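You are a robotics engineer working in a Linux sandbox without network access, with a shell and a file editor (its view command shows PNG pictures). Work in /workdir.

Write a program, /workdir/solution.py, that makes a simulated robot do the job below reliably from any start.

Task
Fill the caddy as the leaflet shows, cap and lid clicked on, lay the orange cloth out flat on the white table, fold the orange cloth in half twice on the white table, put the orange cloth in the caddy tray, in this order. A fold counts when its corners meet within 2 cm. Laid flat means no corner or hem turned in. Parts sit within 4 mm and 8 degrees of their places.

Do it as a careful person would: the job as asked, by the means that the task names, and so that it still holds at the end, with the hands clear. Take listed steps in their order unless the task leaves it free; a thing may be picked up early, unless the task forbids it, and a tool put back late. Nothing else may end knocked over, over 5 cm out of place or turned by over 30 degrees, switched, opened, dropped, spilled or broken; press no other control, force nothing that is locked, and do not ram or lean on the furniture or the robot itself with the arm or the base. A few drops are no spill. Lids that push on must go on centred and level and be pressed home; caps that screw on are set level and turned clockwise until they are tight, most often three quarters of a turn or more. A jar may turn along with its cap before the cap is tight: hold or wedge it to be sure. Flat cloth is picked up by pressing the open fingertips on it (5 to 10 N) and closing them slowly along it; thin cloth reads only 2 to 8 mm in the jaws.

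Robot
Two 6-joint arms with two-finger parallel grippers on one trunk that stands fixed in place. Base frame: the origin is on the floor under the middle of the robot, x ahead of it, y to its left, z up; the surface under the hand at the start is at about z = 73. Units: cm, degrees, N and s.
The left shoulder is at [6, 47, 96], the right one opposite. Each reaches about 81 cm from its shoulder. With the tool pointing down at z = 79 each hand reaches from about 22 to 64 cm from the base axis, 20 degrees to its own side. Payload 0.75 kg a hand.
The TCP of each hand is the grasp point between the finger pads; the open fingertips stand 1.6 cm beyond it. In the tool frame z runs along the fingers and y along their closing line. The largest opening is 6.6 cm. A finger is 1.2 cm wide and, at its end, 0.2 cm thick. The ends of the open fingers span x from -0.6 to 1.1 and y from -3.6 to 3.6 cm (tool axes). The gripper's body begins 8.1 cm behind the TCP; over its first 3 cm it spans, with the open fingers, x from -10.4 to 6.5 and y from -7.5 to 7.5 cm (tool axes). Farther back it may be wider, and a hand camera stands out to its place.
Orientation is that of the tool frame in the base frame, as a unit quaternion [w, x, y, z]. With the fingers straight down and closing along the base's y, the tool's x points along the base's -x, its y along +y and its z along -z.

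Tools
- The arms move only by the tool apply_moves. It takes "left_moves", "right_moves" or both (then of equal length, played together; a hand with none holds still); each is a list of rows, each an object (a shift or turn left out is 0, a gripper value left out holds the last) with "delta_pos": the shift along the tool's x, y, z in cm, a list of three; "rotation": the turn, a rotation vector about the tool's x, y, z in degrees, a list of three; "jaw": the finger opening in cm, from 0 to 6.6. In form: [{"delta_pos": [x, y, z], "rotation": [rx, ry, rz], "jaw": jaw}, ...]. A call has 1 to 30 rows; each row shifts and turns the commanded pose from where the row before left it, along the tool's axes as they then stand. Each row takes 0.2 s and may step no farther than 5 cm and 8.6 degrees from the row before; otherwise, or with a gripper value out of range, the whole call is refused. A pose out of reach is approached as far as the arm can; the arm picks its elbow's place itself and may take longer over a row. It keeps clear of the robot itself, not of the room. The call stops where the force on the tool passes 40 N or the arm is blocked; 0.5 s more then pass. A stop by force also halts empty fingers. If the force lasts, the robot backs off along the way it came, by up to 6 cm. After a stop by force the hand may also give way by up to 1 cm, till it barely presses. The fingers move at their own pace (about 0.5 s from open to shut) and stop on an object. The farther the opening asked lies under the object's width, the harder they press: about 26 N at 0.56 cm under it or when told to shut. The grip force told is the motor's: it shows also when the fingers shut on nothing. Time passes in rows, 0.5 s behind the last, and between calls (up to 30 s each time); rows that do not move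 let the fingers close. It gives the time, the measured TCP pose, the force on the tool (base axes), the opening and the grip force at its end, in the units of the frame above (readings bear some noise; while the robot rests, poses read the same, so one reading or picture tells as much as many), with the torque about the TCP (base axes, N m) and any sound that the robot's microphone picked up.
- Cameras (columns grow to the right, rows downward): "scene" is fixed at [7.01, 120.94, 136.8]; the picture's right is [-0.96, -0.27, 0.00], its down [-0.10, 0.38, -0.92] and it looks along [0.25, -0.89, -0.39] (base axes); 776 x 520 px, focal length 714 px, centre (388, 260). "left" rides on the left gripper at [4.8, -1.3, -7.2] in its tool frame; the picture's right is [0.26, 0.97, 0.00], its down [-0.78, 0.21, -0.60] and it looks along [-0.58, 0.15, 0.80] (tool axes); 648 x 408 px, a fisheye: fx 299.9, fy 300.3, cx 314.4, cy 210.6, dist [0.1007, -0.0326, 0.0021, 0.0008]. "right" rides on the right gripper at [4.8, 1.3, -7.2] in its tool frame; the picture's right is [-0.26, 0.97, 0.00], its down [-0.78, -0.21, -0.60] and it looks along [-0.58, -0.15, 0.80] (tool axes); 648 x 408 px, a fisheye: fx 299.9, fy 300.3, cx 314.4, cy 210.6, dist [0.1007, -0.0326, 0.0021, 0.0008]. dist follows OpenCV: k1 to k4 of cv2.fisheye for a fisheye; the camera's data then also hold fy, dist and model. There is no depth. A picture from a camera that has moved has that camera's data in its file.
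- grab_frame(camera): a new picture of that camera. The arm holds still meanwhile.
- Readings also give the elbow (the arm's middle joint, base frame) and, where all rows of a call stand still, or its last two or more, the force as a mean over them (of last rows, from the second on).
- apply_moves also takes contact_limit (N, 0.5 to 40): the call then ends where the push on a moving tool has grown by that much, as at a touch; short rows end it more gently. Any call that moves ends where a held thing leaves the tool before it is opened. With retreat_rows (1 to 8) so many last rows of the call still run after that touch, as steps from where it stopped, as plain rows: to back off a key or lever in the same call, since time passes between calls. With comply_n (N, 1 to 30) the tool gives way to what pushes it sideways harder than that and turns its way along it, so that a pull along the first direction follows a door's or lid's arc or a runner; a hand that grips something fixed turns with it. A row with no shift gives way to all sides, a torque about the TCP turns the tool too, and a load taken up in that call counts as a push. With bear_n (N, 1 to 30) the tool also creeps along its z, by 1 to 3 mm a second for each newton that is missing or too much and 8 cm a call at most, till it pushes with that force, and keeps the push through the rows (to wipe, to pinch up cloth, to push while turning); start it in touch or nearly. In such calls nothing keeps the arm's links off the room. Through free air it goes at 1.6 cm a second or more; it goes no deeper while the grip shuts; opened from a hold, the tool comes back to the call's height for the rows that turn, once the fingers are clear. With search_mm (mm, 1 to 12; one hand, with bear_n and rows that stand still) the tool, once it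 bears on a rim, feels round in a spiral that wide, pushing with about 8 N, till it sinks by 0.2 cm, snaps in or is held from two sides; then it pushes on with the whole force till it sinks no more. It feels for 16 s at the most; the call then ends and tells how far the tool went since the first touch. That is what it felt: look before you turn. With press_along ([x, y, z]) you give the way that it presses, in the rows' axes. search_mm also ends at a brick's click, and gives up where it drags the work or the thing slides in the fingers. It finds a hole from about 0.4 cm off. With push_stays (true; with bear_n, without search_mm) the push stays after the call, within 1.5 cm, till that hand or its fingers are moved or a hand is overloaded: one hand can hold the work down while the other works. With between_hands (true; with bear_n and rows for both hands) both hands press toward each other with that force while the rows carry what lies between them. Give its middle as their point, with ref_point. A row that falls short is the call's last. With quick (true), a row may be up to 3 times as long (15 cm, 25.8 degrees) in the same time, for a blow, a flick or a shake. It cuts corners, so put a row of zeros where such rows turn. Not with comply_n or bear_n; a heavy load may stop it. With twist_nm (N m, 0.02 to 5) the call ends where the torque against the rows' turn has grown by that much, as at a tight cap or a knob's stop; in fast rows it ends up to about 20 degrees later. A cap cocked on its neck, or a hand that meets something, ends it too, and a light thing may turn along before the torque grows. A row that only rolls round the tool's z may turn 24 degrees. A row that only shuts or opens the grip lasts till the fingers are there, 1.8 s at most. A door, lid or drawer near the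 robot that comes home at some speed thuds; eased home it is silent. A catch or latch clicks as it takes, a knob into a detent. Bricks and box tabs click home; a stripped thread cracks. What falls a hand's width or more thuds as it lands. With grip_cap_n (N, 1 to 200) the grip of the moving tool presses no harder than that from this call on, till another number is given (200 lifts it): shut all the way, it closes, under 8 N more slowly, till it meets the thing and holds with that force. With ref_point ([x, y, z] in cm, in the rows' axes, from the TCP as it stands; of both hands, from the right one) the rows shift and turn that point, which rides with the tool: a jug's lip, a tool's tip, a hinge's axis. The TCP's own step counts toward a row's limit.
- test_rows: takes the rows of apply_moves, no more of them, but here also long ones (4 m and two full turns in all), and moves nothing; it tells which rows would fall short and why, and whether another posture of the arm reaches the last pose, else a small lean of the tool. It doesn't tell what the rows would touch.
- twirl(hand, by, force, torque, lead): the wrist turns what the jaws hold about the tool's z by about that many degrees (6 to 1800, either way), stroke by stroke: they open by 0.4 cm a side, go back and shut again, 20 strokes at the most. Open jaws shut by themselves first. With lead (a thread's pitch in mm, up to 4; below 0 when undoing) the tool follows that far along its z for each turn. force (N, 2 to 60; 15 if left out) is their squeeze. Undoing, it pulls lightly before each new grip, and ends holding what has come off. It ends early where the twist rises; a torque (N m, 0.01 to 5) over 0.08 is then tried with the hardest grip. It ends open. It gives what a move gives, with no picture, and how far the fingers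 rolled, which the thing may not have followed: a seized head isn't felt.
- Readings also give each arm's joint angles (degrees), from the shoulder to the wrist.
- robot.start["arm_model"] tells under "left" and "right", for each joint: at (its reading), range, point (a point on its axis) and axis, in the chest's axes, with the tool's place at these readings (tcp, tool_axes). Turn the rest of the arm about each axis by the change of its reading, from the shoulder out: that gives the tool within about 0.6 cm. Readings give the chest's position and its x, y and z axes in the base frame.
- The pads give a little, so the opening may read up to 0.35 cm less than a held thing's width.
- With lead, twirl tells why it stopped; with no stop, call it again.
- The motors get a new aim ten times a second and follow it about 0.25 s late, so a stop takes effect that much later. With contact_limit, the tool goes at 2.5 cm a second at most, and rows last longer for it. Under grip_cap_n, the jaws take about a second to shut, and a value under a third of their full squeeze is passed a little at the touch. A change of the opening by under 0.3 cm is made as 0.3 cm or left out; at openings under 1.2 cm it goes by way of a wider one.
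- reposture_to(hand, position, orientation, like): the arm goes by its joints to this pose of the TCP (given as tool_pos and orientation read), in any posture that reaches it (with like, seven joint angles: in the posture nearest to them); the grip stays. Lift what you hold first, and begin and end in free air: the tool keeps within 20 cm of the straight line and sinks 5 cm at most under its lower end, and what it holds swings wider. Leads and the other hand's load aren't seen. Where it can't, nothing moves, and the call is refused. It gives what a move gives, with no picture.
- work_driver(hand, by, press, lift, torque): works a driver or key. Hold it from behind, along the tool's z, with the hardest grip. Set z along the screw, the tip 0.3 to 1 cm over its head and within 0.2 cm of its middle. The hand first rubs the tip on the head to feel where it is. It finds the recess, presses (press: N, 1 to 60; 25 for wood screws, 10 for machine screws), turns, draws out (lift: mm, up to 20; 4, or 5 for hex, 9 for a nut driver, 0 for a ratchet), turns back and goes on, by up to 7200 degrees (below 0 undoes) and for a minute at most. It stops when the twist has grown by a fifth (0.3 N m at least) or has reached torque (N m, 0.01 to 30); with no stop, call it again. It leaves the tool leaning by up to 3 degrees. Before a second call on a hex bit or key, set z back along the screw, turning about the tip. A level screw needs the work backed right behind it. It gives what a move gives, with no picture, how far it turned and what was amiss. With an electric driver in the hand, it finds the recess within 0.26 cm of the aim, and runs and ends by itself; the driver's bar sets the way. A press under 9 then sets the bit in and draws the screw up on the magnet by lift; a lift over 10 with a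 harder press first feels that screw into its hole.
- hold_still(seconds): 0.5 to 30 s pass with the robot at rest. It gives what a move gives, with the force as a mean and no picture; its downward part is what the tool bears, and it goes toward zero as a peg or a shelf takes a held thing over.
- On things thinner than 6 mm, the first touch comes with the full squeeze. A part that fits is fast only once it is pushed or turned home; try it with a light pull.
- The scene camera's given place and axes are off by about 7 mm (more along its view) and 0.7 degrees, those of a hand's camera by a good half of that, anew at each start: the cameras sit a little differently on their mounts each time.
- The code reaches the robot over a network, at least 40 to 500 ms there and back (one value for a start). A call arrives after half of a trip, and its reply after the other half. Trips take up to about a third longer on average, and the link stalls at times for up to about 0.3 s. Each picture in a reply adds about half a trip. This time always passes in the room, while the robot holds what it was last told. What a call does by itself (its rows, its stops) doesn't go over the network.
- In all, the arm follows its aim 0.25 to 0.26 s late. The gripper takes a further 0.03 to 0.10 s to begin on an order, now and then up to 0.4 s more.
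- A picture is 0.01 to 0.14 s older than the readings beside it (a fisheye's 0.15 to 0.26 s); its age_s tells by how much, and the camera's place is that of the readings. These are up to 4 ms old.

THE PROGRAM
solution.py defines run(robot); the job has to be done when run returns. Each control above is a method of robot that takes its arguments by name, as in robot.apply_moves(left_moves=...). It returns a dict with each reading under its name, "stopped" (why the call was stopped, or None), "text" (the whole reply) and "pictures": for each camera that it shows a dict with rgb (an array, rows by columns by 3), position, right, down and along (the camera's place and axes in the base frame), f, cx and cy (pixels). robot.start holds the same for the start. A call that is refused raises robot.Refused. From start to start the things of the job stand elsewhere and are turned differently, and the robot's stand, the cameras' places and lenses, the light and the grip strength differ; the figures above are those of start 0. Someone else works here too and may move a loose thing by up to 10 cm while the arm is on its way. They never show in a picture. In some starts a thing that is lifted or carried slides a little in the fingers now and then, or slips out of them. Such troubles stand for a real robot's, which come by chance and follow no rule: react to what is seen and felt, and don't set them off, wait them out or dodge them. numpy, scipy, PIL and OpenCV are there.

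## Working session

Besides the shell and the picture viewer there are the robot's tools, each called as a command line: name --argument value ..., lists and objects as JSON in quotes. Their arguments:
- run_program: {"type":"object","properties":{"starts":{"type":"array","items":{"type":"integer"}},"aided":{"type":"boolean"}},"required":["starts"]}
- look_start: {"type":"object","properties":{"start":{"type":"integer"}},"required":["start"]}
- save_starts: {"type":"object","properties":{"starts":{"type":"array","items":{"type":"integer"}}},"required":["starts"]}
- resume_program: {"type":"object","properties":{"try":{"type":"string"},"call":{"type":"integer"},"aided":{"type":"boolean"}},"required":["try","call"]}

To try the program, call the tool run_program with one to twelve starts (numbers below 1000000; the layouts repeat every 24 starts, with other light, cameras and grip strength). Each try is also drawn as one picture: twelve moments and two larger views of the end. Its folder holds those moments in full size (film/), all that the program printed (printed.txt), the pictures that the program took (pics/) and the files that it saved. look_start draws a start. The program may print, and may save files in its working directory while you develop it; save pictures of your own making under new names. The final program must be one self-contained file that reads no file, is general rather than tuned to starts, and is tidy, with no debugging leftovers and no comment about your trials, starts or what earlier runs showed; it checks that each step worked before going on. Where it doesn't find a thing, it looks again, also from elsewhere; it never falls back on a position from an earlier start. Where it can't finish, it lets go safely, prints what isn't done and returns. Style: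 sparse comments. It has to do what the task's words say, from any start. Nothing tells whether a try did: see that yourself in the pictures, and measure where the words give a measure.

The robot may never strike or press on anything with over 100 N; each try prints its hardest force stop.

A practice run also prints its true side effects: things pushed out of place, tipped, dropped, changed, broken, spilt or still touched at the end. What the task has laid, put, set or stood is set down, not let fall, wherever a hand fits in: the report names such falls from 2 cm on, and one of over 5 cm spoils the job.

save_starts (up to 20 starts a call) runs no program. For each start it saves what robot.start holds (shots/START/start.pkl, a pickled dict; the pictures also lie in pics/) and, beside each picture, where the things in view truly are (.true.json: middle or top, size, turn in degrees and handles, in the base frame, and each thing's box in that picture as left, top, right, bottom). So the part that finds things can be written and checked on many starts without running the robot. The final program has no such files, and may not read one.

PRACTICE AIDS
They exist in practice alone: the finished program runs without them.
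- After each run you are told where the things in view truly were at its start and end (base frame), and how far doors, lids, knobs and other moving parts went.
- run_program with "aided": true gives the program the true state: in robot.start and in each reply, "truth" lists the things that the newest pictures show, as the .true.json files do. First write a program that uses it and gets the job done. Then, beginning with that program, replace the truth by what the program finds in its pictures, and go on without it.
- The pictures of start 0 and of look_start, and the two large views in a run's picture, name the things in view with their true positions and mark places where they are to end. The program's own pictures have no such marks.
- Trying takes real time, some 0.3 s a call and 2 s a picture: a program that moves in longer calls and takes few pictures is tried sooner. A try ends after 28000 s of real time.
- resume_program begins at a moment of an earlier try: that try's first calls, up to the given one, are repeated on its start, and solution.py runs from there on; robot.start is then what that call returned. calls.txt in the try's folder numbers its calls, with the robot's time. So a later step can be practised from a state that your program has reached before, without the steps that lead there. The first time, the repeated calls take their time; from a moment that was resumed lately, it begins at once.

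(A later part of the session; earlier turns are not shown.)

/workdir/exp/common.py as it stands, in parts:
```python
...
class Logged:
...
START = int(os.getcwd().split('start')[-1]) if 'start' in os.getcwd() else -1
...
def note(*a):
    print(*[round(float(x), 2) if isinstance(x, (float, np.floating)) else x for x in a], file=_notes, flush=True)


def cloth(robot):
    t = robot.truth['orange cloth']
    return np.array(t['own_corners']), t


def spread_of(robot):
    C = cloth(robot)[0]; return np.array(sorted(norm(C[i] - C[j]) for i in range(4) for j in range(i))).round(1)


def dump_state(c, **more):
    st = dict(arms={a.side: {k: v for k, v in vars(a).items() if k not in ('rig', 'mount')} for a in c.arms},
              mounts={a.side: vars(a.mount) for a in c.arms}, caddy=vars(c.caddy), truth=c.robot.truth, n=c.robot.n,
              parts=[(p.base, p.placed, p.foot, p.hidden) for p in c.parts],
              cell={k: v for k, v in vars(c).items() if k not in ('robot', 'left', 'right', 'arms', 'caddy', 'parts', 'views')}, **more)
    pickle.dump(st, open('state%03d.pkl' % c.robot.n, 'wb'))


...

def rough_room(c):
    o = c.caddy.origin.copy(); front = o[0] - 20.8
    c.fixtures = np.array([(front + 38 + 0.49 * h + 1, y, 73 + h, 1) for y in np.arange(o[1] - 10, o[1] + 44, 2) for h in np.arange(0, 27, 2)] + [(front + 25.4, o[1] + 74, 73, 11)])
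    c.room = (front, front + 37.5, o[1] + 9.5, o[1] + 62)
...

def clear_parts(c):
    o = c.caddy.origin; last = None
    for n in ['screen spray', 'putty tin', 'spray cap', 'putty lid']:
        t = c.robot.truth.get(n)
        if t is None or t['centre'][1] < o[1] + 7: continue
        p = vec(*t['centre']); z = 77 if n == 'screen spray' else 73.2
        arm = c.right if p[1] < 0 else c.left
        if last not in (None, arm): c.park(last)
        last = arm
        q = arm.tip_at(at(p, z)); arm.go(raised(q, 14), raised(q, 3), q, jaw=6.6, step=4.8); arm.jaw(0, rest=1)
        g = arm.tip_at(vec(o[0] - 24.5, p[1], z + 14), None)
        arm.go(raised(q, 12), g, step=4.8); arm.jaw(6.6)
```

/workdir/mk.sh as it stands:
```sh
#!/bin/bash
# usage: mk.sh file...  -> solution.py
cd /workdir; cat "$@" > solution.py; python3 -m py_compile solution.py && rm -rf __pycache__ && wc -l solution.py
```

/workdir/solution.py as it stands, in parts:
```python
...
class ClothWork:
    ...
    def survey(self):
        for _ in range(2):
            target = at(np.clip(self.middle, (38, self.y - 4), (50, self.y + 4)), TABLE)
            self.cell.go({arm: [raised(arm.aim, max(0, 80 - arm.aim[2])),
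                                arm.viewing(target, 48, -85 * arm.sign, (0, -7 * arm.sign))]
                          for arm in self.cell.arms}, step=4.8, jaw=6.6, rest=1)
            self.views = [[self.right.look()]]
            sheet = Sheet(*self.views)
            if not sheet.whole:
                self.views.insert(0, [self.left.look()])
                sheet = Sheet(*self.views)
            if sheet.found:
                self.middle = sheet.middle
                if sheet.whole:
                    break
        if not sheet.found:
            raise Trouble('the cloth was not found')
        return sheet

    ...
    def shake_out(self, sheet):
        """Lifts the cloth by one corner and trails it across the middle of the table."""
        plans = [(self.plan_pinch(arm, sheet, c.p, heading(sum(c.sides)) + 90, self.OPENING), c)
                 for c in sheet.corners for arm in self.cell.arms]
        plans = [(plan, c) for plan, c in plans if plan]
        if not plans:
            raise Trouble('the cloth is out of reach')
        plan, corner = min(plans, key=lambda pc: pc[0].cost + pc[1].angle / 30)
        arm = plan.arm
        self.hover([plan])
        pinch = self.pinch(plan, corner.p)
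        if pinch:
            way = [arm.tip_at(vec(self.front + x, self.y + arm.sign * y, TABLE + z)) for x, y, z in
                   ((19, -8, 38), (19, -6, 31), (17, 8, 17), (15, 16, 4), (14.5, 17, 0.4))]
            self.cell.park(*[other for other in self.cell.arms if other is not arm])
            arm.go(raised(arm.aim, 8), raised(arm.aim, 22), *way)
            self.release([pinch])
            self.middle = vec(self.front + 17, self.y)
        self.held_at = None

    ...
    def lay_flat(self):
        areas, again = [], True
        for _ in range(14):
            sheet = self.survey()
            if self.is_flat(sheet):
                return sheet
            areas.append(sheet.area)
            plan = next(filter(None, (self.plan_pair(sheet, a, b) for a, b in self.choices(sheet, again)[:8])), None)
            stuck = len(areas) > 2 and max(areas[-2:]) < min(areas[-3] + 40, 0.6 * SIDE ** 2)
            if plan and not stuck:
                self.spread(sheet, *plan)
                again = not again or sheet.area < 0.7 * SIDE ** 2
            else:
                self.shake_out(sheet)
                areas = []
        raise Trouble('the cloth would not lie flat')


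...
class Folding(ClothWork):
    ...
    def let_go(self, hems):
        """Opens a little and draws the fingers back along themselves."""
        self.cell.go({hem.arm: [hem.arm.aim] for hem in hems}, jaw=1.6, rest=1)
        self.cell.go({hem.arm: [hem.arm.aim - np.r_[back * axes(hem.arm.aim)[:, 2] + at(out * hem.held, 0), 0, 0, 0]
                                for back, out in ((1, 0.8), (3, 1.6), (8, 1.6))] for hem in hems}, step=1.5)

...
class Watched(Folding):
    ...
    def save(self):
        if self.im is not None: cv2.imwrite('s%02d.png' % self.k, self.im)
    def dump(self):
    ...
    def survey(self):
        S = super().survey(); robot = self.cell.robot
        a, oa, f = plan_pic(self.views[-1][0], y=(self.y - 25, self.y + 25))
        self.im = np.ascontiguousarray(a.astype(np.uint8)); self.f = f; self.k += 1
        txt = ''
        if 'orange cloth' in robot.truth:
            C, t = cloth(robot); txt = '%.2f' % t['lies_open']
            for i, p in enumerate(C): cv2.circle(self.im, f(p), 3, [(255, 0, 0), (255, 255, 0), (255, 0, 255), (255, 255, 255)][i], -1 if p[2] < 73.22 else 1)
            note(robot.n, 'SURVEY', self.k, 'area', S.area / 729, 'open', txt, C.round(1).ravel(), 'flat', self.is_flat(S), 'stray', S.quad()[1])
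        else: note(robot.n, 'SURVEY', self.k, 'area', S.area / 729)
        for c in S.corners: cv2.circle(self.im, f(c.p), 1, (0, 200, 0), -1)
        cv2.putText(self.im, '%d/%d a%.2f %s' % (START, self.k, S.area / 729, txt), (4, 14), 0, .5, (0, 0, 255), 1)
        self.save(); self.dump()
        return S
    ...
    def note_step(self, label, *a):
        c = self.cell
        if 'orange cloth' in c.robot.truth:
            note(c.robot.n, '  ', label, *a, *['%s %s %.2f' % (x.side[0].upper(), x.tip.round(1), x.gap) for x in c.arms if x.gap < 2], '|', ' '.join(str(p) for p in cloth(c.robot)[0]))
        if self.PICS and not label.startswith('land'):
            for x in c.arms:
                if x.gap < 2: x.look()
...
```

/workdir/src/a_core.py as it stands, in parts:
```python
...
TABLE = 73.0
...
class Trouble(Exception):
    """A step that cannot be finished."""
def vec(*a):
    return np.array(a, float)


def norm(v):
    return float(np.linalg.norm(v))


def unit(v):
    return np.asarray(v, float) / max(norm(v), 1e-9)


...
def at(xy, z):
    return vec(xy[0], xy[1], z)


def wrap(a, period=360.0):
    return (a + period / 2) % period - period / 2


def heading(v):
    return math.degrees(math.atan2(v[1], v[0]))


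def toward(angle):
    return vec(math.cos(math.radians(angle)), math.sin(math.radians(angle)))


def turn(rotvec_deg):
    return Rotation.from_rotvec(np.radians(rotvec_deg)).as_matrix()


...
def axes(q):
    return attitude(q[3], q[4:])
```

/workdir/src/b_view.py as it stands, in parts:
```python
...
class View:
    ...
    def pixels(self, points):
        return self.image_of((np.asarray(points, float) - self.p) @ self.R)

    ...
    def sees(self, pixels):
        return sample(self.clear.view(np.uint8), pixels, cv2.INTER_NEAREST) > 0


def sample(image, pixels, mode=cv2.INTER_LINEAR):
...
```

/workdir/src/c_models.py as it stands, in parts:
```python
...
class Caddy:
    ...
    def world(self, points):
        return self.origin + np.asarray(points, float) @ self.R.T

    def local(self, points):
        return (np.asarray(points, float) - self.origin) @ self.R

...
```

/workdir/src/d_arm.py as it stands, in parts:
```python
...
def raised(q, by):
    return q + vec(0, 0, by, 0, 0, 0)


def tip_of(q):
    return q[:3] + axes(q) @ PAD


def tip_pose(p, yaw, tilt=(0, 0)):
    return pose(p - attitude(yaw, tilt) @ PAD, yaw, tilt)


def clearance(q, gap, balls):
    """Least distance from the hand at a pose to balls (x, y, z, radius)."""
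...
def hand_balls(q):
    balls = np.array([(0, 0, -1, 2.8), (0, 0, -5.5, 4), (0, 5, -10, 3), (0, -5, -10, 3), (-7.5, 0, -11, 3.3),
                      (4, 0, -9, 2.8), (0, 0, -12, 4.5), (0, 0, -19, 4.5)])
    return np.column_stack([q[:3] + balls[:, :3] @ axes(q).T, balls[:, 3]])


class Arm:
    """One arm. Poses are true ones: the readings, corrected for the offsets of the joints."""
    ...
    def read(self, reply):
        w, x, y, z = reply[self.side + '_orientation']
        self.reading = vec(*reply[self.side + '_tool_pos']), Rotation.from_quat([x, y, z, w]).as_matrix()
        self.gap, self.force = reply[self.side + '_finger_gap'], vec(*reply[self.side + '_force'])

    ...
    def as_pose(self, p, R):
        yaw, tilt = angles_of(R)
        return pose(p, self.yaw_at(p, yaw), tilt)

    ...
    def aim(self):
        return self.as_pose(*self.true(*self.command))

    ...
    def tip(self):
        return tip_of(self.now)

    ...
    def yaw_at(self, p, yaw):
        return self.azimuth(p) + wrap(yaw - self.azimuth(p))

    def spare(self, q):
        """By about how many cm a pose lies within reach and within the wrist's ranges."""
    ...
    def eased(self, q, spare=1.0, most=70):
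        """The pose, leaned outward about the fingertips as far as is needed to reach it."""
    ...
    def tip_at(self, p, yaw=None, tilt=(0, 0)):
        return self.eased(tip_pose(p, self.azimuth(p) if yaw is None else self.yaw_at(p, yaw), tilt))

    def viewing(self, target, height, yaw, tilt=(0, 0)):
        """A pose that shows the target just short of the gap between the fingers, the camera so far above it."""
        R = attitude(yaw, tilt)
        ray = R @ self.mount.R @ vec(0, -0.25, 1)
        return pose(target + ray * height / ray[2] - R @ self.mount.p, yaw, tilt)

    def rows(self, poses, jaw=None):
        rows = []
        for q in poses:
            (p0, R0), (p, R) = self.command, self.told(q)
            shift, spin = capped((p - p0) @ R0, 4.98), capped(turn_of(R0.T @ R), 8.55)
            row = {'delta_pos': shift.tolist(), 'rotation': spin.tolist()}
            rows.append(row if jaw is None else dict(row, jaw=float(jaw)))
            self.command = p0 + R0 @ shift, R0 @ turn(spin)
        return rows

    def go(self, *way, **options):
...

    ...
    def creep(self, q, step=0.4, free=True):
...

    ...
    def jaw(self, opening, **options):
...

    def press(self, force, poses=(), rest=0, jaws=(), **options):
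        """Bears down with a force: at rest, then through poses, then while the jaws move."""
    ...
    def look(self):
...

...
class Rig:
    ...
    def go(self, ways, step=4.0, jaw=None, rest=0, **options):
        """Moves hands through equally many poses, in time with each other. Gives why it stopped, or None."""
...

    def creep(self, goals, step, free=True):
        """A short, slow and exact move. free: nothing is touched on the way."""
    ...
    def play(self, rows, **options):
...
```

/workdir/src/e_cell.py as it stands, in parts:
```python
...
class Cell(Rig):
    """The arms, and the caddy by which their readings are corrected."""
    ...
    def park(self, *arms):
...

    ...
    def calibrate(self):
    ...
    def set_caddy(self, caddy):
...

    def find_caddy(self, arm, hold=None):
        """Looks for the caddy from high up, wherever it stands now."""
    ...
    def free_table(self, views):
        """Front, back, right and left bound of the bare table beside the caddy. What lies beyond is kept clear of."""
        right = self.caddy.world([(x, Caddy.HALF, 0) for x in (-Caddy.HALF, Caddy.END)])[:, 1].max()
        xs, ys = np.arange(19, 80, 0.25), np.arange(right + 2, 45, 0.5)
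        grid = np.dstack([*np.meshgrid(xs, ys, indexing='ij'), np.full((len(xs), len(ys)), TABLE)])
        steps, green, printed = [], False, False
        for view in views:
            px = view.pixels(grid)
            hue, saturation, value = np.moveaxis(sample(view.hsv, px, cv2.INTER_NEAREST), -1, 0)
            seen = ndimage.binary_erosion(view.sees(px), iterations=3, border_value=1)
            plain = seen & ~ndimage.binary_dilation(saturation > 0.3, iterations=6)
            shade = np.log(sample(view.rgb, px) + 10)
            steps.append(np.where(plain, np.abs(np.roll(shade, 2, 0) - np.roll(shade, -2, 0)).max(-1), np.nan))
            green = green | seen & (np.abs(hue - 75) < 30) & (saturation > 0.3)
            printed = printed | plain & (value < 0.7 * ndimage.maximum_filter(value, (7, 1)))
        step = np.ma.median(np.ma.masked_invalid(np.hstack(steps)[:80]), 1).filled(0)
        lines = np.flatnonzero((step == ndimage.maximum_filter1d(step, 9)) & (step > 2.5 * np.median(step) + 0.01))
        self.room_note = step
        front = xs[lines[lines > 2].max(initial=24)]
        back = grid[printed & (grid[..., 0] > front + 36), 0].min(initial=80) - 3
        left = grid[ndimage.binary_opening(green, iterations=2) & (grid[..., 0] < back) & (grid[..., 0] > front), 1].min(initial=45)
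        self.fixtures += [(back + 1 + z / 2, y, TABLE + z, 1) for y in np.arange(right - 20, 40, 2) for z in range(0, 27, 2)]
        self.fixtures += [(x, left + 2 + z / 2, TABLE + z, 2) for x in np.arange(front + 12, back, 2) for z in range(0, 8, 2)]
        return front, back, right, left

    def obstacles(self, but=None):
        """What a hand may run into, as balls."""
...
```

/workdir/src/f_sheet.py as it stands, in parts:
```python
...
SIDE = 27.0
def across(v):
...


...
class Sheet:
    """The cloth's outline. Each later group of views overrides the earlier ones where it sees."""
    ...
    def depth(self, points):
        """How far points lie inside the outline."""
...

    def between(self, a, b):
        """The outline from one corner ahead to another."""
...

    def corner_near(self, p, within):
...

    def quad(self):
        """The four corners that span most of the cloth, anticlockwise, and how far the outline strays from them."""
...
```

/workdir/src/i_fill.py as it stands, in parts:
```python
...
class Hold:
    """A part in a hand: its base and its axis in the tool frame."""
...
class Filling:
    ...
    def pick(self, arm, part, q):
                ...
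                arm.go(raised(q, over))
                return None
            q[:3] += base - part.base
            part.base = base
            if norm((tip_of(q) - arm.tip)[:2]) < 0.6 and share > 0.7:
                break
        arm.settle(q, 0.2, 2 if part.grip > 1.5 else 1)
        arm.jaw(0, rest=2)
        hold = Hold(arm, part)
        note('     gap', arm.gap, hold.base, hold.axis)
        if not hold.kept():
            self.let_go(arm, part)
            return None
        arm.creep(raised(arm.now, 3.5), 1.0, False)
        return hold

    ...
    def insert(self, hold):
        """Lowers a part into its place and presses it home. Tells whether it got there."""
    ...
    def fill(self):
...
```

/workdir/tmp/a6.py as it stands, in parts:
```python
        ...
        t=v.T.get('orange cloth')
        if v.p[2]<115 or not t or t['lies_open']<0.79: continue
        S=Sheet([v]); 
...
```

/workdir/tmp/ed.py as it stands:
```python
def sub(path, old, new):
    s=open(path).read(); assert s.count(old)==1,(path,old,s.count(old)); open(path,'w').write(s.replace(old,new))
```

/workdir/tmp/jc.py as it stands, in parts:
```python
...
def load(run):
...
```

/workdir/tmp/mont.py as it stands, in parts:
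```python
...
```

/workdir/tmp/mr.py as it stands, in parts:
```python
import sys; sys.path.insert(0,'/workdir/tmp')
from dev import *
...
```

```bash
cd /workdir && mkdir -p old && cp src/g_cloth.py old/g_cloth8.py && cp src/h_fold.py old/h_fold8.py && python3 - <<'E'
import sys; sys.path.insert(0,'tmp')
from ed import sub
sub('src/e_cell.py','''        step = np.ma.median(np.ma.masked_invalid(np.hstack(steps)[:80]), 1).filled(0)
        lines = np.flatnonzero((step == ndimage.maximum_filter1d(step, 9)) & (step > 2.5 * np.median(step) + 0.01))
        self.room_note = step
        front = xs[lines[lines > 2].max(initial=24)]
''','''        step = np.ma.median(np.ma.masked_invalid(np.hstack(steps)[3:80]), 1).filled(0)
        lines = (step == ndimage.maximum_filter1d(step, 9)) & (step >= 0.5 * (step.max() + np.median(step)))
        self.room_note = step
        front = xs[3:80][lines].max() + 1.2
''')
E
cat > src/g_cloth.py <<'E'


# ---------------------------------------------------------------- taking hold of the cloth

class Grip:
    """A hand's hold near a corner of the cloth. along leads from the corner along an edge, inward away from that edge.

    skew is how far the fingers' closing line is turned for the sake of reach, spin how far the cloth is turned once lifted.
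    """

    def __init__(self, arm, corner, along, inward, spin=0.0, layers=1):
        self.arm, self.corner, self.along, self.inward, self.spin, self.layers = arm, corner, along, inward, spin, layers
        self.q, self.level = None, 0.0

    def follow(self, sheet, within):
        seen = sheet.corner_near(self.corner, within)
        self.corner = seen.p if seen else self.corner

    def plan(self, sheet, balls, front, attempt=0):
        """Chooses a pose on the table, near the one chosen before if there is one. Tells whether it found one."""
        arm, before, self.cost = self.arm, self.q, math.inf
        for skew in self.SKEWS:
            closing = self.closing() + skew
            middle, opening, misfit = self.place(sheet, toward(closing), attempt)
            if middle[0] - opening / 2 * abs(toward(closing)[0]) < front + 0.3:
                continue
            for yaw in (arm.yaw_at(middle, closing + s) for s in (-90, 90)):
                twist = abs(self.hanging_yaw(yaw, skew) + 45 * arm.sign)
                if twist > 145 or before is not None and abs(yaw - before[3]) > 35:
                    continue
                for pitch in sorted(range(-36, 37, 2), key=abs):
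                    cost = misfit + 0.025 * abs(pitch) + 0.02 * abs(skew) + 0.006 * twist
                    if cost >= self.cost:
                        break
                    q = tip_pose(at(middle, TABLE), yaw, pitch * toward(yaw))
                    if arm.spare(raised(q, -1)) > 0.6 and min(clearance(raised(q, z), opening, balls) for z in (0, 4)) > 0.8:
                        self.q, self.cost, self.skew, self.pitch, self.opening = q, cost, skew, pitch, opening
        return self.cost < 8

    def hanging_yaw(self, yaw, skew):
        return yaw + self.spin

    def pinned(self):
        pass


class Pinch(Grip):
    """Both fingertips stand on the cloth and gather its top layer."""
    SKEWS, ROLLS, FORCE, PARTING = sorted(range(-90, 90, 15), key=abs), (0, 0, 0), 8, 4.5

    def closing(self):
        return heading(self.along)

    def place(self, sheet, line, attempt):
        opening = 4.0 + 0.5 * attempt
        middles = self.corner + np.moveaxis(np.mgrid[-7:7.1:0.2, -7:7.1:0.2], 0, -1).reshape(-1, 2)
        inside = np.min([sheet.depth(middles + s * (opening / 2 + 0.1) * line + t * across(line))
                         for s in (-1, 1) for t in (-0.5, 0.5)], axis=0)
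        costs = np.linalg.norm(middles - self.corner - self.along, axis=1) + 5 * np.maximum(0.7 + 0.2 * attempt - inside, 0)
        return middles[costs.argmin()], opening, costs.min()


class Hem(Grip):
    """One finger pins the cloth while the other, on the table, pushes its edge up between them."""
    SKEWS, ROLLS, FORCE, PARTING = (0, 10, -10, 20, -20, 30, -30, 45, -45), (2, 0, 4), 14, 1.7

    def __init__(self, *args, inset=1.7, depth=2.5, **more):
        super().__init__(*args, **more)
        self.inset, self.depth = inset, depth

    def closing(self):
        return heading(self.inward)

    def hanging_yaw(self, yaw, skew):
        return yaw - skew + self.spin

    def place(self, sheet, line, attempt):
        pins = self.corner + self.depth * self.inward + np.arange(self.inset, self.inset + 5, 0.2)[:, None] * self.along
        k = int(np.argmax(sheet.depth(pins) > 1.0))
        steps = np.arange(0, 6, 0.05)
        outside = np.max([sheet.depth(pins[k] - steps[:, None] * line + t * across(line)) for t in (-0.6, 0, 0.6)], 0) < 0
        opening = steps[outside.argmax()] + 0.7
        return pins[k] - opening / 2 * line, opening, 2 + 0.2 * k if 2.4 < opening < 6 else math.inf

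    def pinned(self):
        """Notes which point of the cloth the inner finger stands on."""
        arm = self.arm
        self.level = arm.tip[2] - TABLE - 0.1 * self.layers
        self.follow(Sheet([arm.look()], level=arm.tip[2]), 2.0)
        point = arm.tip[:2] + self.opening / 2 * toward(self.closing() + self.skew) - self.corner
        self.depth, self.inset = point @ self.inward, point @ self.along

    def pose(self, p, z, lean, turned=0.0):
        """The hand over a point, leaned inward and turned from the way it took hold, and pitched as the reach asks."""
        yaw, line = self.q[3] + turned, toward(self.closing() + self.skew + turned)
        poses = [tip_pose(at(p, TABLE + self.level + z), yaw, lean * line + pitch * toward(yaw))
                 for pitch in sorted(range(-36, 37, 2), key=lambda pitch: abs(pitch - self.pitch))]
        return next((q for q in poses if self.arm.spare(q) > 0.7), max(poses, key=self.arm.spare))


class Handling:
    def __init__(self, cell):
        self.cell, self.left, self.right = cell, cell.left, cell.right
        self.middle, self.front = vec(46, cell.caddy.origin[1] + 26), None

    def survey(self):
        """The cloth's outline from high up, with both hands clear of it."""
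        for attempt in range(4):
            target = at(np.clip(self.middle, (36, -14), (50, 14)), TABLE)
            self.cell.go({arm: [raised(arm.aim, max(0, 82 - arm.aim[2])), arm.viewing(target, 48, -85 * arm.sign, (0, -7 * arm.sign))]
                          for arm in self.cell.arms}, step=4.8, jaw=6.6, rest=1)
            self.views = [[self.right.look()]]
            sheet = Sheet(*self.views)
            if not sheet.whole or self.front is None:
                self.views.insert(0, [self.left.look()])
                sheet = Sheet(*self.views)
            if self.front is None:
                self.front, _, self.right_end, self.left_end = self.cell.free_table(sum(self.views, self.cell.views))
            if sheet.found and (sheet.whole or attempt):
                self.middle = sheet.middle
                return sheet
            self.middle = sheet.middle if sheet.found else vec(40, (-14, 14, 0, 0)[attempt])
        raise Trouble('the cloth was not found')

    def plan(self, sheet, grips):
        balls = self.cell.obstacles()
        for grip in grips:
            if not grip.plan(sheet, balls, self.front):
                return False
            balls = np.vstack([balls, hand_balls(grip.q)])
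        return True

    def hover(self, grips):
        ways = {}
        for grip in grips:
            over = grip.arm.eased(raised(grip.q, 7))
            ways[grip.arm] = [grip.arm.eased(raised(over, np.clip(grip.arm.aim[2] - over[2], 0, 9))), over]
        self.cell.go(ways, step=4.8, jaw=4.5, rest=1)

    def grasp(self, grip):
        """Looks closely, presses and closes. Tells whether the hand holds the cloth."""
        arm = grip.arm
        for attempt, roll in enumerate(grip.ROLLS):
            sheet = Sheet(*self.views, [arm.look()], level=TABLE + 0.15 * grip.layers)
            grip.follow(sheet, 3.0)
            if not sheet.found or not grip.plan(sheet, self.cell.obstacles(), self.front, attempt):
                self.note_step('no plan', grip.arm.side, grip.cost)
                return False
            q = tip_pose(tip_of(grip.q), grip.q[3], grip.q[4:] + roll * toward(grip.closing() + grip.skew))
            arm.go(raised(q, 3), jaw=grip.opening)
            arm.creep(raised(q, 0.9), 0.7, isinstance(grip, Hem))
            arm.press(grip.FORCE + attempt, rest=4)
            grip.pinned()
            for _ in range(3):
                if not arm.press(grip.FORCE + attempt, jaws=np.r_[np.linspace(arm.gap, 0, int(arm.gap / 0.45) + 2)[1:], 0, 0]):
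                    break
            self.note_grasp(grip, attempt)
            if 0.07 < arm.gap < 1.4:
                return True
            arm.go(raised(arm.aim, 2), jaw=2.0)
            self.hover([grip])
        return False

    def take(self, grips):
        self.hover(grips)
        for k, grip in enumerate(grips):
            if not self.grasp(grip):
                self.let_go(grips[:k], vec(0, 0))
                return False
        return True

    def holding(self, grips):
        return all(grip.arm.gap > 0.07 for grip in grips)

    def let_go(self, grips, away):
        """Opens a little and draws the fingers back along themselves."""
        if grips:
            self.cell.play({grip.arm: [{'jaw': float(j), 'delta_pos': [0, 0, -0.002]} for j in np.linspace(1, grip.PARTING, 3)]
                            for grip in grips})
            self.cell.go({grip.arm: [grip.arm.aim + np.r_[at(out * away, 0) - back * axes(grip.arm.aim)[:, 2], 0, 0, 0]
                                     for back, out in ((1, 0.9), (3, 1.8), (7, 1.8))] for grip in grips}, step=1.5)

    def note_grasp(self, *a):
        pass

    def note_step(self, *a):
        pass


# ---------------------------------------------------------------- laying it out

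class Spreading(Handling):
    def __init__(self, cell):
        super().__init__(cell)
        self.doubtful, self.hems_only, self.chance = None, False, np.random.default_rng(1)

    def centre_for(self, width):
        """Where along the table a cloth of some width is within both hands' reach and clear of other things."""
        low, high = self.right_end + width / 2 + 6.5, self.left_end - width / 2 - 4
        return float(np.clip(5.5, low, high)) if low < high else (low + high) / 2

    def pairs(self, sheet, daring):
        """Grips for both hands to lift the cloth by, the likeliest first."""
        options, share = [], sheet.area / SIDE ** 2
        for a, b in itertools.permutations(sheet.corners, 2):
            length, line, edge = norm(b.p - a.p), unit(b.p - a.p), sheet.between(a, b)
            stray = np.abs((edge - a.p) @ across(line)).max()
            if share > 0.4 and 16 < length < SIDE + 2.5 and stray < 2.5 and len(edge) * sheet.STEP < 1.3 * length:
                doubtful = self.doubtful is not None and max(abs(c.p[0] - self.doubtful) for c in (a, b)) < 6
                score = (2 + (0.15 if share > 0.62 else 0.04) * min(length - 26, 0) + 0.4 * (a.trueness + b.trueness)
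                         - 0.1 * stray - (0.35 if share > 0.62 else 1) * doubtful)
                ends = [(a, line, across(line)), (b, -line, across(line))]
            elif length > 11 and a.index < b.index:
                score = length / 40 + sum(0.2 * np.clip((130 - c.angle) / 40, 0, 1) - 0.06 * min(c.blunt, 2) for c in (a, b))
                ends = [(c, c.sides[0], across(c.sides[0])) if c.runs[0] > c.runs[1] else (c, c.sides[1], -across(c.sides[1]))
                        for c in (a, b)]
            else:
                continue
            options.append((score + 0.15 * abs(line[1]) + daring * self.chance.normal(), ends))
        for _, ends in sorted(options, key=lambda option: -option[0])[:8]:
            ends.sort(key=lambda end: -end[0].p[1])
            for (a, b), hems in itertools.product((ends, ends[::-1]), (True, False)):
                spin = wrap(90 - heading(a[0].p - b[0].p))
                if abs(spin) < 105:
                    yield [(Hem if hems and (self.hems_only or share > 0.62 and c.trueness > 0.3) else Pinch)(arm, c.p, *ways, spin)
                           for arm, (c, *ways) in zip(self.cell.arms, (a, b))]

    def abreast(self, grips, span, x, z):
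        """Poses of both hands that hold the cloth across the table, leaned apart as far as they need to be."""
        y = self.centre_for(span + 3.5)
        for lean in range(0, 40, 4):
            poses = {g.arm: g.arm.tip_at(vec(x, y + g.arm.sign * span / 2, TABLE + z), g.hanging_yaw(g.q[3], g.skew),
                                         (0, -g.arm.sign * lean)) for g in grips}
            if clearance(poses[self.left], 0.2, hand_balls(poses[self.right])) > 2:
                break
        return poses

    def carry(self, grips, span, way, step=3.0):
        poses = [self.abreast(grips, span, self.front + x, z) for x, z in way]
        return self.cell.go({grip.arm: [p[grip.arm] for p in poses] for grip in grips}, step) is None and self.holding(grips)

    def spread(self, grips):
        """Lifts the cloth, draws it taut, and trails it over the table's edge, which wipes it smooth."""
        span = norm((self.left.tip - self.right.tip)[:2]) - 1
        self.cell.go({arm: [raised(arm.aim, 8), (raised(arm.aim, 30) + q) / 2, q] for arm, q in self.abreast(grips, span, self.front + 7, 30).items()})
        while span < 36 and self.holding(grips):
            wanted = span + 2.2
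            self.carry(grips, wanted, [(7, 30)])
            span = min(wanted, norm(self.left.tip - self.right.tip) + 0.5)
            if wanted - span > 0.7:
                span -= 1.1
                break
        self.note_step('taut', span)
        end = np.interp(span, (28, 32), (SIDE + np.interp(self.front, (25, 30), (0.3, -1)), 23))
        if self.holding(grips) and self.carry(grips, span, [(-4, 30), (-4, 30), (-4, 30), (-4, 13)], 2.5):
            self.note_step('hang')
            self.carry(grips, span, [(8, 10), (end - 8, 5.5), (end - 2.5, 2), (end, 0.8)])
            self.note_step('laid')
        else:
            self.carry(grips, span, [(4, 28), (end - 4, 1)])
        self.doubtful, self.middle = self.front + end, vec(self.front + 16, self.centre_for(span + 3.5))
        self.let_go(grips, vec(1, 0))

    def shake_out(self, sheet):
        """Lifts the cloth by one corner and trails it across the middle of the table."""
        grips = [(Hem if self.hems_only else Pinch)(arm, c.p, c.sides[0], across(c.sides[0]))
                 for c in sheet.corners for arm in self.cell.arms]
        sharpness = np.repeat([c.angle / 30 + self.chance.normal() / 2 for c in sheet.corners], 2)
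        options = [(grip.cost + cost, k) for k, (grip, cost) in enumerate(zip(grips, sharpness)) if self.plan(sheet, [grip])]
        if not options:
            return False
        grip = grips[min(options)[1]]
        arm, y = grip.arm, self.centre_for(36)
        self.cell.park(*[other for other in self.cell.arms if other is not arm])
        if not self.take([grip]):
            return False
        way = [arm.tip_at(vec(self.front + x, y + arm.sign * side, TABLE + z))
               for x, side, z in ((19, -8, 38), (19, -6, 31), (17, 7, 17), (15, 14, 4), (14.5, 15, 0.6))]
        arm.go(raised(arm.aim, 8), raised(arm.aim, 22), *way)
        self.let_go([grip], vec(0, arm.sign))
        self.doubtful, self.middle = None, vec(self.front + 17, y)
        return True

    def is_flat(self, sheet, slack=0.0):
        corners, stray = sheet.quad()
        if stray > 1.1 + slack or sheet.area < (0.94 - 0.04 * slack) * SIDE ** 2:
            return False
        sides, diagonals = (np.linalg.norm(corners - np.roll(corners, k, 0), axis=1) for k in (1, 2))
        return sides.min() > SIDE - 1.1 - slack and diagonals.min() > 1.414 * SIDE - 1.5 - slack and corners[:, 0].min() > self.front

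    def lay_flat(self, ready):
        """Lifts and lays the cloth till it lies flat and ready(sheet) gives something, which is returned."""
        areas = []
        for lift in range(16):
            sheet = self.survey()
            areas.append(sheet.area / SIDE ** 2)
            result = self.is_flat(sheet, min(0.7, 0.2 * sum(area > 0.9 for area in areas[:-1]))) and ready(sheet)
            if result:
                return result
            stuck = len(areas) > 3 and max(areas[-3:]) < min(areas[-4] + 0.05, 0.62)
            grips = not stuck and next((pair for pair in self.pairs(sheet, 0.03 * lift) if self.plan(sheet, pair)), None)
            if grips and self.take(grips):
                self.spread(grips)
                self.hems_only = False
            elif not grips and self.shake_out(sheet):
                areas, self.hems_only = [], False
            else:
                self.hems_only = not self.hems_only
        raise Trouble('the cloth would not lie flat')
E
cat > src/h_fold.py <<'E'


# ---------------------------------------------------------------- folding it and putting it away

def in_order(corners):
    """Near right, near left, far right and far left corner."""
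    corners = corners[np.argsort(corners[:, 0])]
    return [p for pair in (corners[:2], corners[2:]) for p in pair[np.argsort(pair[:, 1])]]


def box_of(sheet):
    return in_order(cv2.boxPoints(cv2.minAreaRect(np.float32(sheet.outline))).astype(float))


class Folding(Spreading):
    LEAN = 25

    def turn_over(self, hems, targets):
        """Takes hems and carries them over, till their corners lie on the targets."""
        if not self.take(hems):
            return False

        def poses(over, height):
            goals = {}
            for hem, target in zip(hems, targets):
                flap = SIDE / 2 - hem.depth
                start, end = (corner + hem.inset * hem.along + s * hem.depth * hem.inward for corner, s in ((hem.corner, 1), (target, -1)))
                p = start + over * (end - start)
                lean = min(self.LEAN * over ** 1.5, 5 * (p[0] - 26.5) if hem.inward[0] < -0.5 else 90)
                goals[hem.arm] = hem.pose(p, max(height * flap, 1.2), -lean, -2 * over * hem.skew)
            return goals

        def through(*way):
            way = [poses(*point) for point in way]
            self.cell.go({hem.arm: [goals[hem.arm] for goals in way] for hem in hems}, step=2.2, rest=1)

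        through((0.02, 0.2), (0.1, 0.42), (0.27, 0.72), (0.5, 0.98))
        self.note_step('top')
        for point in ((0.66, 0.73), (0.81, 0.48)):
            through(point)
            for k, hem in enumerate(hems):
                seen = Sheet([hem.arm.look()], level=TABLE + hem.level + 0.15 * hem.layers).corner_near(targets[k], 1.8)
                self.note_step('land %s target %s seen %s' % (hem.arm.side[0], targets[k].round(1), seen and (seen.p.round(1), round(seen.angle))))
                targets[k] = seen.p if seen and abs(seen.angle - 90) < 20 else targets[k]
        self.cell.creep(poses(0.95, 0.23), 1.2)
        self.cell.creep(poses(1, 0), 0.6)
        self.note_step('down', [tip_of(q).round(1) for q in poses(1, 0).values()])
        held = self.holding(hems)
        self.let_go(hems, hems[0].inward)
        return held

    def first_fold(self, sheet):
        """The far hems and the near corners, if the cloth lies so that it can be folded."""
        near_right, near_left, far_right, far_left = in_order(sheet.quad()[0])
        line = unit(far_left - far_right + near_left - near_right)
        hems = [Hem(arm, corner, -arm.sign * line, across(line)) for arm, corner in zip(self.cell.arms, (far_left, far_right))]
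        placed = line[1] > 0.97 and abs(sheet.middle[1] - self.centre_for(SIDE)) < 3 and sheet.middle[0] < self.front + 20
        return placed and self.plan(sheet, hems) and (hems, [near_left, near_right])

    def second_fold(self, sheet):
        """Turns the right end over onto the left one, like a page."""
        source, target, _, _ = box_of(sheet)
        way = unit(target - source)
        hem = Hem(self.left, source, -across(way), way, layers=2, inset=5.5, depth=3.0)
        self.cell.park(self.right)
        return self.plan(sheet, [hem]) and self.turn_over([hem], [target])

    def folded(self, sheet, length):
        """Whether the outline is that of an evenly folded cloth."""
        a, b, c, _ = box_of(sheet)
        self.note_step('box %.2f x %.2f fill %.3f' % (norm(b - a), norm(c - a), sheet.area / norm(b - a) / norm(c - a)))
        return -2.2 < norm(b - a) - length < 1.8 and -2 < norm(c - a) - SIDE / 2 < 1.5 and sheet.area > 0.82 * norm(b - a) * norm(c - a)

    def stow(self, sheet):
        """Takes the cloth by its last fold and trails it over the tray's wall."""
        corner, loose, far, _ = box_of(sheet)
        way, arm = unit(loose - corner), self.right
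        hem = Hem(arm, corner, -across(way), way, layers=4, inset=norm(far - corner) / 2 - 0.5, depth=3.3)
        self.cell.park(self.left)
        self.cell.find_caddy(arm)
        if not self.plan(sheet, [hem]) or not self.take([hem]):
            return False
        caddy = self.cell.caddy
        x, y = hem.inset - norm(far - corner) / 2, hem.depth - norm(loose - corner) / 2
        turned = wrap(caddy.yaw + 90 - heading(way))
        arm.go(hem.pose(arm.tip[:2] - 1.5 * way, 3, 10), step=1.5)
        self.note_step('stow up')
        hem.pitch = 14
        for ahead, z in ((min(24, caddy.local(arm.tip)[1] - 6), 5.5), (9, 6.5), (1, 5.5), (y - 1.2, 2.2)):
            arm.go(hem.pose(caddy.world([x, ahead, 0]), z, self.LEAN, turned), step=2.2)
            self.note_step('stow')
        self.let_go([hem], -toward(caddy.yaw + 90) / 2)
        self.middle = caddy.origin[:2]
        return True

    def finish(self):
        for _ in range(4):
            hems, targets = self.lay_flat(self.first_fold)
            self.note_step('FLAT')
            self.turn_over(hems, targets)
            self.middle, self.doubtful = self.middle - (SIDE / 4, 0), self.middle[0]
            sheet = self.survey()
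            if self.folded(sheet, SIDE):
                self.second_fold(sheet)
                self.doubtful = None
                sheet = self.survey()
                if self.folded(sheet, SIDE / 2) and self.stow(sheet):
                    return
        raise Trouble('the cloth would not fold evenly')
E
cat > exp/clothlog.py <<'E'

def plan_pic(v, x=(20, 66), y=(-32, 36), cell=0.16):
    g = np.stack(np.meshgrid(np.arange(x[1], x[0], -cell), np.arange(y[1], y[0], -cell), indexing='ij'), -1)
    px = v.pixels(np.dstack([g, np.full(g.shape[:2], 73.2)]))
    im = sample(v.rgb / v.white * 215, px); ok = v.sees(px)
    return np.clip(im, 0, 255)[:, :, ::-1], ok, lambda p: tuple(int(round(a)) for a in ((y[1] - p[1]) / cell, (x[1] - p[0]) / cell))


class Enough(Exception): pass


class Watched(Folding):
    k = 0; im = None; LIMIT = 99; PICS = False
    def save(self):
        if self.im is not None: cv2.imwrite('s%02d.png' % self.k, self.im)
    def dump(self):
        dump_state(self.cell, work={k: v for k, v in vars(self).items() if k not in ('cell', 'left', 'right', 'views', 'im', 'f')})
    def survey(self):
        S = super().survey(); robot = self.cell.robot
        y = round(S.middle[1])
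        a, oa, f = plan_pic(self.views[-1][0], y=(y - 23, y + 23))
        self.im = np.ascontiguousarray(a.astype(np.uint8)); self.f = f; self.k += 1
        txt = ''; q, stray = S.quad()
        if self.k == 1: note('ROOM', self.front, self.right_end, self.left_end)
        shape = '' if q is None else 'sides %s diag %s stray %.1f' % (np.linalg.norm(q - np.roll(q, 1, 0), axis=1).round(1), np.linalg.norm(q - np.roll(q, 2, 0), axis=1)[:2].round(1), stray)
        if 'orange cloth' in robot.truth:
            C, t = cloth(robot); txt = '%.2f' % t['lies_open']
            for i, p in enumerate(C): cv2.circle(self.im, f(p), 3, [(255, 0, 0), (255, 255, 0), (255, 0, 255), (255, 255, 255)][i], -1 if p[2] < 73.22 else 1)
            note(robot.n, 'SURVEY', self.k, 'area', S.area / 729, 'open', txt, C.round(1).ravel(), spread_of(robot), shape if S.area > 0.8 * 729 else '')
        else: note(robot.n, 'SURVEY', self.k, 'area', S.area / 729, shape)
        for c in S.corners: cv2.circle(self.im, f(c.p), 1, (0, 200, 0), -1)
        cv2.putText(self.im, '%d/%d a%.2f %s' % (START, self.k, S.area / 729, txt), (4, 14), 0, .5, (0, 0, 255), 1)
        self.save(); self.dump(); pickle.dump(S, open('sheet%02d.pkl' % self.k, 'wb')) if False else None
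        if self.k > self.LIMIT and S.area > 0.3 * 729: raise Enough()
        return S
    def note_grasp(self, g, attempt):
        arm = g.arm; line = toward(g.q[3] + 90) * g.opening / 2; t = arm.tip[:2]
        note(self.cell.robot.n, ' ', type(g).__name__, arm.side[0], attempt, 'corner', g.corner.round(1), 'off', (arm.tip - tip_of(g.q)).round(1), 'yaw', round(g.q[3]), 'skew', g.skew, 'pitch', g.pitch,
             'op', g.opening, *(('depth', g.depth, 'inset', g.inset, 'level', g.level) if isinstance(g, Hem) else ()), 'GAP', arm.gap)
        col = ((0, 0, 0) if isinstance(g, Pinch) else (200, 0, 0)) if arm.gap > 0.07 else (0, 0, 255)
        cv2.line(self.im, self.f(t + line), self.f(t - line), col, 2); cv2.putText(self.im, '%.2f' % arm.gap, self.f(t + (1.5, 2)), 0, .35, col, 1); self.save()
    def note_step(self, label, *a):
        c = self.cell; shown = label.split()[0] in self.PICS if self.PICS else False
        if shown: min(c.arms, key=lambda x: (x.gap > 2, x.sign)).look()
        fresh = (shown or label.startswith('land')) and 'orange cloth' in c.robot.truth
        note(c.robot.n, '  ', label, *a, *['%s %s %.2f' % (x.side[0].upper(), x.tip.round(1), x.gap) for x in c.arms if x.gap < 2], '|', ' '.join(str(p) for p in cloth(c.robot)[0]) if fresh else '')
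    def shake_out(self, sheet):
        note('  SHAKE'); return super().shake_out(sheet)
E
cat > exp/g1.py <<'E'


def run(robot):
    robot = Logged(robot)
    import traceback
    try:
        c = Cell(robot)
        c.calibrate()
        sh, x = c.fit_note
        note('caddy', c.caddy.origin[:2], c.caddy.yaw, sh, x[3:15].round(1), np.abs(x[15:]).max())
        try:
            Filling(c).fill(); note(robot.n, 'FILLED', robot.last['time'])
        except Exception:
            note(traceback.format_exc()); c.right.jaw(6.6); c.park(*c.arms); clear_parts(c)
        w = Watched(c); w.LIMIT = 9; w.PICS = ('hang', 'top', 'down')
        w.finish()
        c.right.go(c.right.viewing(c.caddy.origin, 30, 0), jaw=6.6, rest=1); c.right.look()
        note('END', c.caddy.local(cloth(robot)[0]).ravel(), spread_of(robot), robot.last['time'])
    except Exception:
        note(traceback.format_exc())
E
python3 - <<'E'
import sys; sys.path.insert(0,'/workdir/tmp')
from ed import sub
s=open('/workdir/exp/common.py').read()
a=s.index('def rough_room'); b=s.index('def clear_parts')
s=s[:a]+s[b:]
s=s.replace("if t is None or t['centre'][1] < o[1] + 7: continue","if t is None or t['centre'][1] < o[1] + 9.5: continue")
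open('/workdir/exp/common.py','w').write(s)
E
./mk.sh src/[a-i]_*.py exp/common.py exp/clothlog.py exp/g1.py
```

```text
1992 solution.py
```

```bash
cd /workdir && cat > tmp/mock.py <<'E'
from dev import *
import time
class Mock:
    class Refused(Exception): pass
    def __init__(s):
        s.start=pickle.load(open('shots/3/start.pkl','rb')); s.r={k:v for k,v in s.start.items() if k.startswith(('left_','right_'))}; s.n=0; s.worst={}; s.label=''; s.rows=0
    def apply_moves(s,**kw):
        for side in ('left','right'):
            p=vec(*s.r[side+'_tool_pos']); w,x,y,z=s.r[side+'_orientation']; R=Rotation.from_quat([x,y,z,w]).as_matrix(); arm=getattr(s.cell,side)
            for row in kw.get(side+'_moves',[]):
                assert norm(row.get('delta_pos',[0]))<=5 and norm(row.get('rotation',[0]))<=8.6
                p=p+R@np.array(row.get('delta_pos',[0,0,0.])); R=R@turn(row.get('rotation',[0,0,0.]))
                if 'jaw' in row: assert 0<=row['jaw']<=6.6; s.r[side+'_finger_gap']=max(0.18,row['jaw'])
                if 'bear_n' not in kw:
                    q=arm.as_pose(p,R); o=s.worst.setdefault(s.label,[9,9,0]); o[0]=min(o[0],arm.spare(q)); o[1]=min(o[1],clearance(q,s.r[side+'_finger_gap'],s.balls)); o[2]=max(o[2],norm(q[4:]))
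            if 'bear_n' in kw and side+'_moves' in kw: p[2]+=73-tip_of(arm.as_pose(p,R))[2]; arm.command=(p,R)
            s.r[side+'_tool_pos']=p.tolist(); s.r[side+'_orientation']=np.roll(Rotation.from_matrix(R).as_quat(),1).tolist()
        s.n+=1; s.rows+=max(len(kw.get(k,[])) for k in ('left_moves','right_moves')); return dict(s.r,text='',stopped=None)
POLY=[None]
def fake(view,points):
    m=np.zeros(points.shape[:2],np.uint8); cv2.fillPoly(m,[np.int32((POLY[0]-Sheet.LOW)[:,::-1]/Sheet.CELL*16)],1,8,4); return np.float32(m)
Sheet.cloth_in=staticmethod(fake); Arm.look=lambda s:None; Arm.SAG=np.zeros(6); Arm.PLAY=np.zeros(6); Cell.find_caddy=lambda *a:None
def rect(x0,x1,y0,y1): return np.array([(x0,y0),(x1,y0),(x1,y1),(x0,y1)],float)
def setup(tx,ty):
    rb=Mock(); c=Cell(rb); rb.cell=c; c.caddy=Caddy((tx,ty),0)
    for p in c.parts: p.placed=True
    c.set_caddy(c.caddy); front=tx-20.5; back=front+37; left=ty+66
    c.fixtures += [(back + 1 + z / 2, y, TABLE + z, 1) for y in np.arange(ty-10, 40, 2) for z in range(0, 27, 2)]
    c.fixtures += [(x, left + 2 + z / 2, TABLE + z, 2) for x in np.arange(front + 12, back, 2) for z in range(0, 8, 2)]+[(tx-15,ty+4,74,2.2)]
    rb.balls=c.obstacles(); w=Folding(c); w.front,w.right_end,w.left_end=front,ty+9.5,left; c.park(*c.arms)
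    return rb,c,w
def d(g): return '%s%s y%d s%d p%d'%(type(g).__name__[0],g.arm.side[0],g.q[3],g.skew,g.pitch)
if __name__=='__main__':
  for tx,ty in ((45.3,-20),(45.3,-25),(45.3,-40),(50.3,-25),(50.3,-30)):
    rb,c,w=setup(tx,ty); f=w.front; y=w.centre_for(27); t0=time.time(); print('tray',tx,ty,'y',y)
    G=[]; Handling.note_grasp=lambda s,g,a:G.append(d(g))
    yy=w.centre_for(38)
    for name,poly in (('tri',np.array([(f+25,yy+18.5),(f+25,yy-18.5),(f+6,yy)])),('square',rect(f+2.5,f+29.5,y-13.5,y+13.5)),('side tuck',rect(f+2.5,f+29.5,y-9,y+13.5)),('side tuck r',rect(f+2.5,f+29.5,y-13.5,y+9))):
        POLY[0]=poly; rb.label='survey'; S=w.survey(); w.doubtful=f+27; rb.label=name
        g=next((p for p in w.pairs(S,0) if w.plan(S,p)),None)
        if g is None: print('  ',name,'NO PLAN'); continue
        w.take(g); real=w.holding
        span=norm(g[0].corner-g[1].corner)-3.4; w.holding=lambda gs:norm(c.left.tip-c.right.tip)<span+0.3 or sys._getframe(1).f_code.co_name!='spread' or sys._getframe(1).f_lineno>L0
        import inspect; src,l0=inspect.getsourcelines(Spreading.spread); L0=l0+5
        w.spread(g); w.holding=real; print('  ',name,G,[x.corner.round() for x in g],round(g[0].spin)); G.clear()
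    n=f+(2.8 if tx<48 else 1.5)
    POLY[0]=rect(n,n+27,y-13.5,y+13.5); rb.label='survey'; S=w.survey(); rb.label='fold1'; r=w.first_fold(S); print('   flat',w.is_flat(S),bool(r))
    if r: w.turn_over(*r)
    POLY[0]=rect(n,n+13.2,y-13.5,y+13.5); rb.label='survey'; S=w.survey(); rb.label='fold2'; print('   ',w.folded(S,27),w.second_fold(S))
    POLY[0]=rect(n,n+13.2,y+0.3,y+13.5); rb.label='survey'; S=w.survey(); rb.label='stow'; print('   ',w.folded(S,13.5),w.stow(S),G)
    print('   ',{k:np.round(v,1).tolist() for k,v in rb.worst.items()},rb.rows,round(time.time()-t0))
E
python3 tmp/mock.py
```

```text
tray 45.3 -20 y 9.5
   tri ['Pl y46 s0 p0', 'Pr y46 s0 p14'] [array([31., 15.]), array([50., -3.])] -46
   square ['Hl y-89 s0 p0', 'Hr y90 s0 p0'] [array([27., 23.]), array([27., -4.])] 0
   side tuck ['Hl y-179 s0 p-30', 'Hr y0 s0 p0'] [array([54.,  1.]), array([27.,  1.])] 90
   side tuck r ['Pl y-90 s0 p0', 'Pr y-90 s0 p-34'] [array([54., 19.]), array([27., 19.])] 90
   flat True True
    True True
    True True ['Hl y-89 s0 p0', 'Hr y45 s-45 p18', 'Hl y0 s0 p0', 'Hr y19 s20 p28']
    {'': [6.1, 9.0, 1.2], 'survey': [1.0, 2.0, 24.9], 'tri': [0.3, 2.3, 16.5], 'square': [0.7, 1.9, 16.5], 'side tuck': [0.7, 3.3, 31.0], 'side tuck r': [0.3, 2.3, 34.0], 'fold1': [0.9, -0.2, 33.3], 'fold2': [1.2, 5.1, 24.8], 'stow': [1.2, 2.6, 29.7]} 834 3
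tray 45.3 -25 y 5.5
   tri ['Pl y46 s0 p0', 'Pr y46 s0 p4'] [array([31., 10.]), array([50., -8.])] -46
   square ['Hl y-89 s0 p0', 'Hr y90 s0 p0'] [array([27., 19.]), array([27., -8.])] 0
   side tuck ['Pl y-90 s0 p0', 'Pr y-89 s0 p-36'] [array([54., 19.]), array([27., 19.])] 90
   side tuck r ['Pl y-90 s0 p0', 'Pr y-90 s0 p-20'] [array([54., 15.]), array([27., 15.])] 90
   flat True True
    True True
    True True ['Hl y-89 s0 p0', 'Hr y90 s0 p20', 'Hl y0 s0 p12', 'Hr y0 s0 p14']
    {'': [6.1, 9.0, 1.2], 'survey': [1.0, 1.7, 25.1], 'tri': [0.2, 3.2, 7.5], 'square': [0.7, 1.9, 7.5], 'side tuck': [0.7, 3.1, 36.0], 'side tuck r': [0.2, 3.1, 20.0], 'fold1': [0.7, -0.9, 26.9], 'fold2': [0.7, 6.1, 25.1], 'stow': [1.1, 2.7, 28.7]} 849 2
tray 45.3 -40 y 5.5
   tri ['Pl y46 s0 p0', 'Pr y46 s0 p0'] [array([31.,  3.]), array([ 50., -15.])] -46
   square ['Hl y-89 s0 p0', 'Hr y90 s0 p0'] [array([27., 19.]), array([27., -8.])] 0
   side tuck ['Pl y-90 s0 p0', 'Pr y-89 s0 p-36'] [array([54., 19.]), array([27., 19.])] 90
   side tuck r ['Pl y-90 s0 p0', 'Pr y-90 s0 p-20'] [array([54., 15.]), array([27., 15.])] 90
   flat True True
    True True
    True True ['Hl y-89 s0 p0', 'Hr y90 s0 p20', 'Hl y0 s0 p12', 'Hr y0 s0 p14']
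    {'': [6.1, 9.0, 1.2], 'survey': [0.8, 1.7, 25.1], 'tri': [0.6, 3.6, 17.0], 'square': [0.7, 1.9, 7.5], 'side tuck': [0.7, 3.5, 36.0], 'side tuck r': [0.2, 3.5, 20.0], 'fold1': [0.7, -0.9, 26.9], 'fold2': [0.7, 1.5, 25.1], 'stow': [1.1, 2.7, 28.7]} 856 2
tray 50.3 -25 y 5.5
   tri ['Pl y46 s0 p0', 'Pr y46 s0 p14'] [array([36., 10.]), array([55., -8.])] -46
   square ['Hl y-89 s0 p0', 'Hr y90 s0 p0'] [array([32., 19.]), array([32., -8.])] 0
   side tuck ['Pl y-44 s45 p36', 'Pr y-89 s0 p0'] [array([59., -3.]), array([32., -3.])] 90
   side tuck r ['Hl y-180 s0 p-8', 'Hr y29 s30 p32'] [array([59., 15.]), array([32., 15.])] 90
   flat True True
    True True
    True True ['Hl y-89 s0 p4', 'Hr y60 s-30 p20', 'Hl y0 s0 p24', 'Hr y10 s10 p20']
    {'': [6.1, 9.0, 1.2], 'survey': [0.5, 2.5, 38.6], 'tri': [0.4, 3.9, 16.5], 'square': [0.7, 4.7, 15.0], 'side tuck': [0.7, 3.7, 36.0], 'side tuck r': [0.4, 1.1, 32.1], 'fold1': [0.4, 0.9, 39.7], 'fold2': [0.8, 6.6, 27.5], 'stow': [1.1, 2.5, 28.7]} 833 3
tray 50.3 -30 y 5.5
   tri ['Pl y-46 s0 p0', 'Pr y-76 s-30 p-16'] [array([55., 24.]), array([36.,  6.])] 46
   square ['Hl y-89 s0 p0', 'Hr y90 s0 p0'] [array([32., 19.]), array([32., -8.])] 0
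   side tuck ['Pl y-44 s45 p36', 'Pr y-89 s0 p0'] [array([59., -3.]), array([32., -3.])] 90
   side tuck r ['Hl y-180 s0 p-8', 'Hr y29 s30 p32'] [array([59., 15.]), array([32., 15.])] 90
   flat True True
    True True
    True True ['Hl y-89 s0 p4', 'Hr y80 s-10 p30', 'Hl y0 s0 p24', 'Hr y10 s10 p20']
    {'': [6.1, 9.0, 1.2], 'survey': [0.5, 2.5, 26.9], 'tri': [0.4, 4.8, 17.1], 'square': [0.7, 6.6, 15.0], 'side tuck': [0.7, 5.6, 36.0], 'side tuck r': [0.4, 1.1, 32.1], 'fold1': [0.7, 0.9, 32.9], 'fold2': [0.8, 6.6, 27.5], 'stow': [1.1, 2.6, 28.7]} 843 3
```

```bash
cd /workdir && python3 - <<'E'
import sys; sys.path.insert(0,'tmp')
from ed import sub
sub('src/g_cloth.py','(25, 30), (0.3, -1))','(25, 30), (0.8, -1))')
sub('src/h_fold.py','5 * (p[0] - 26.5)','5 * (p[0] - 27)')
sub('src/i_fill.py','''        hold = Hold(arm, part)
''','''        if part.foot:
            self.cell.fixtures.append((*part.base[:2], TABLE + 0.8, 2.4))
        hold = Hold(arm, part)
''')
E
./mk.sh src/[a-i]_*.py exp/common.py exp/clothlog.py exp/g1.py
```

```text
1994 solution.py
```

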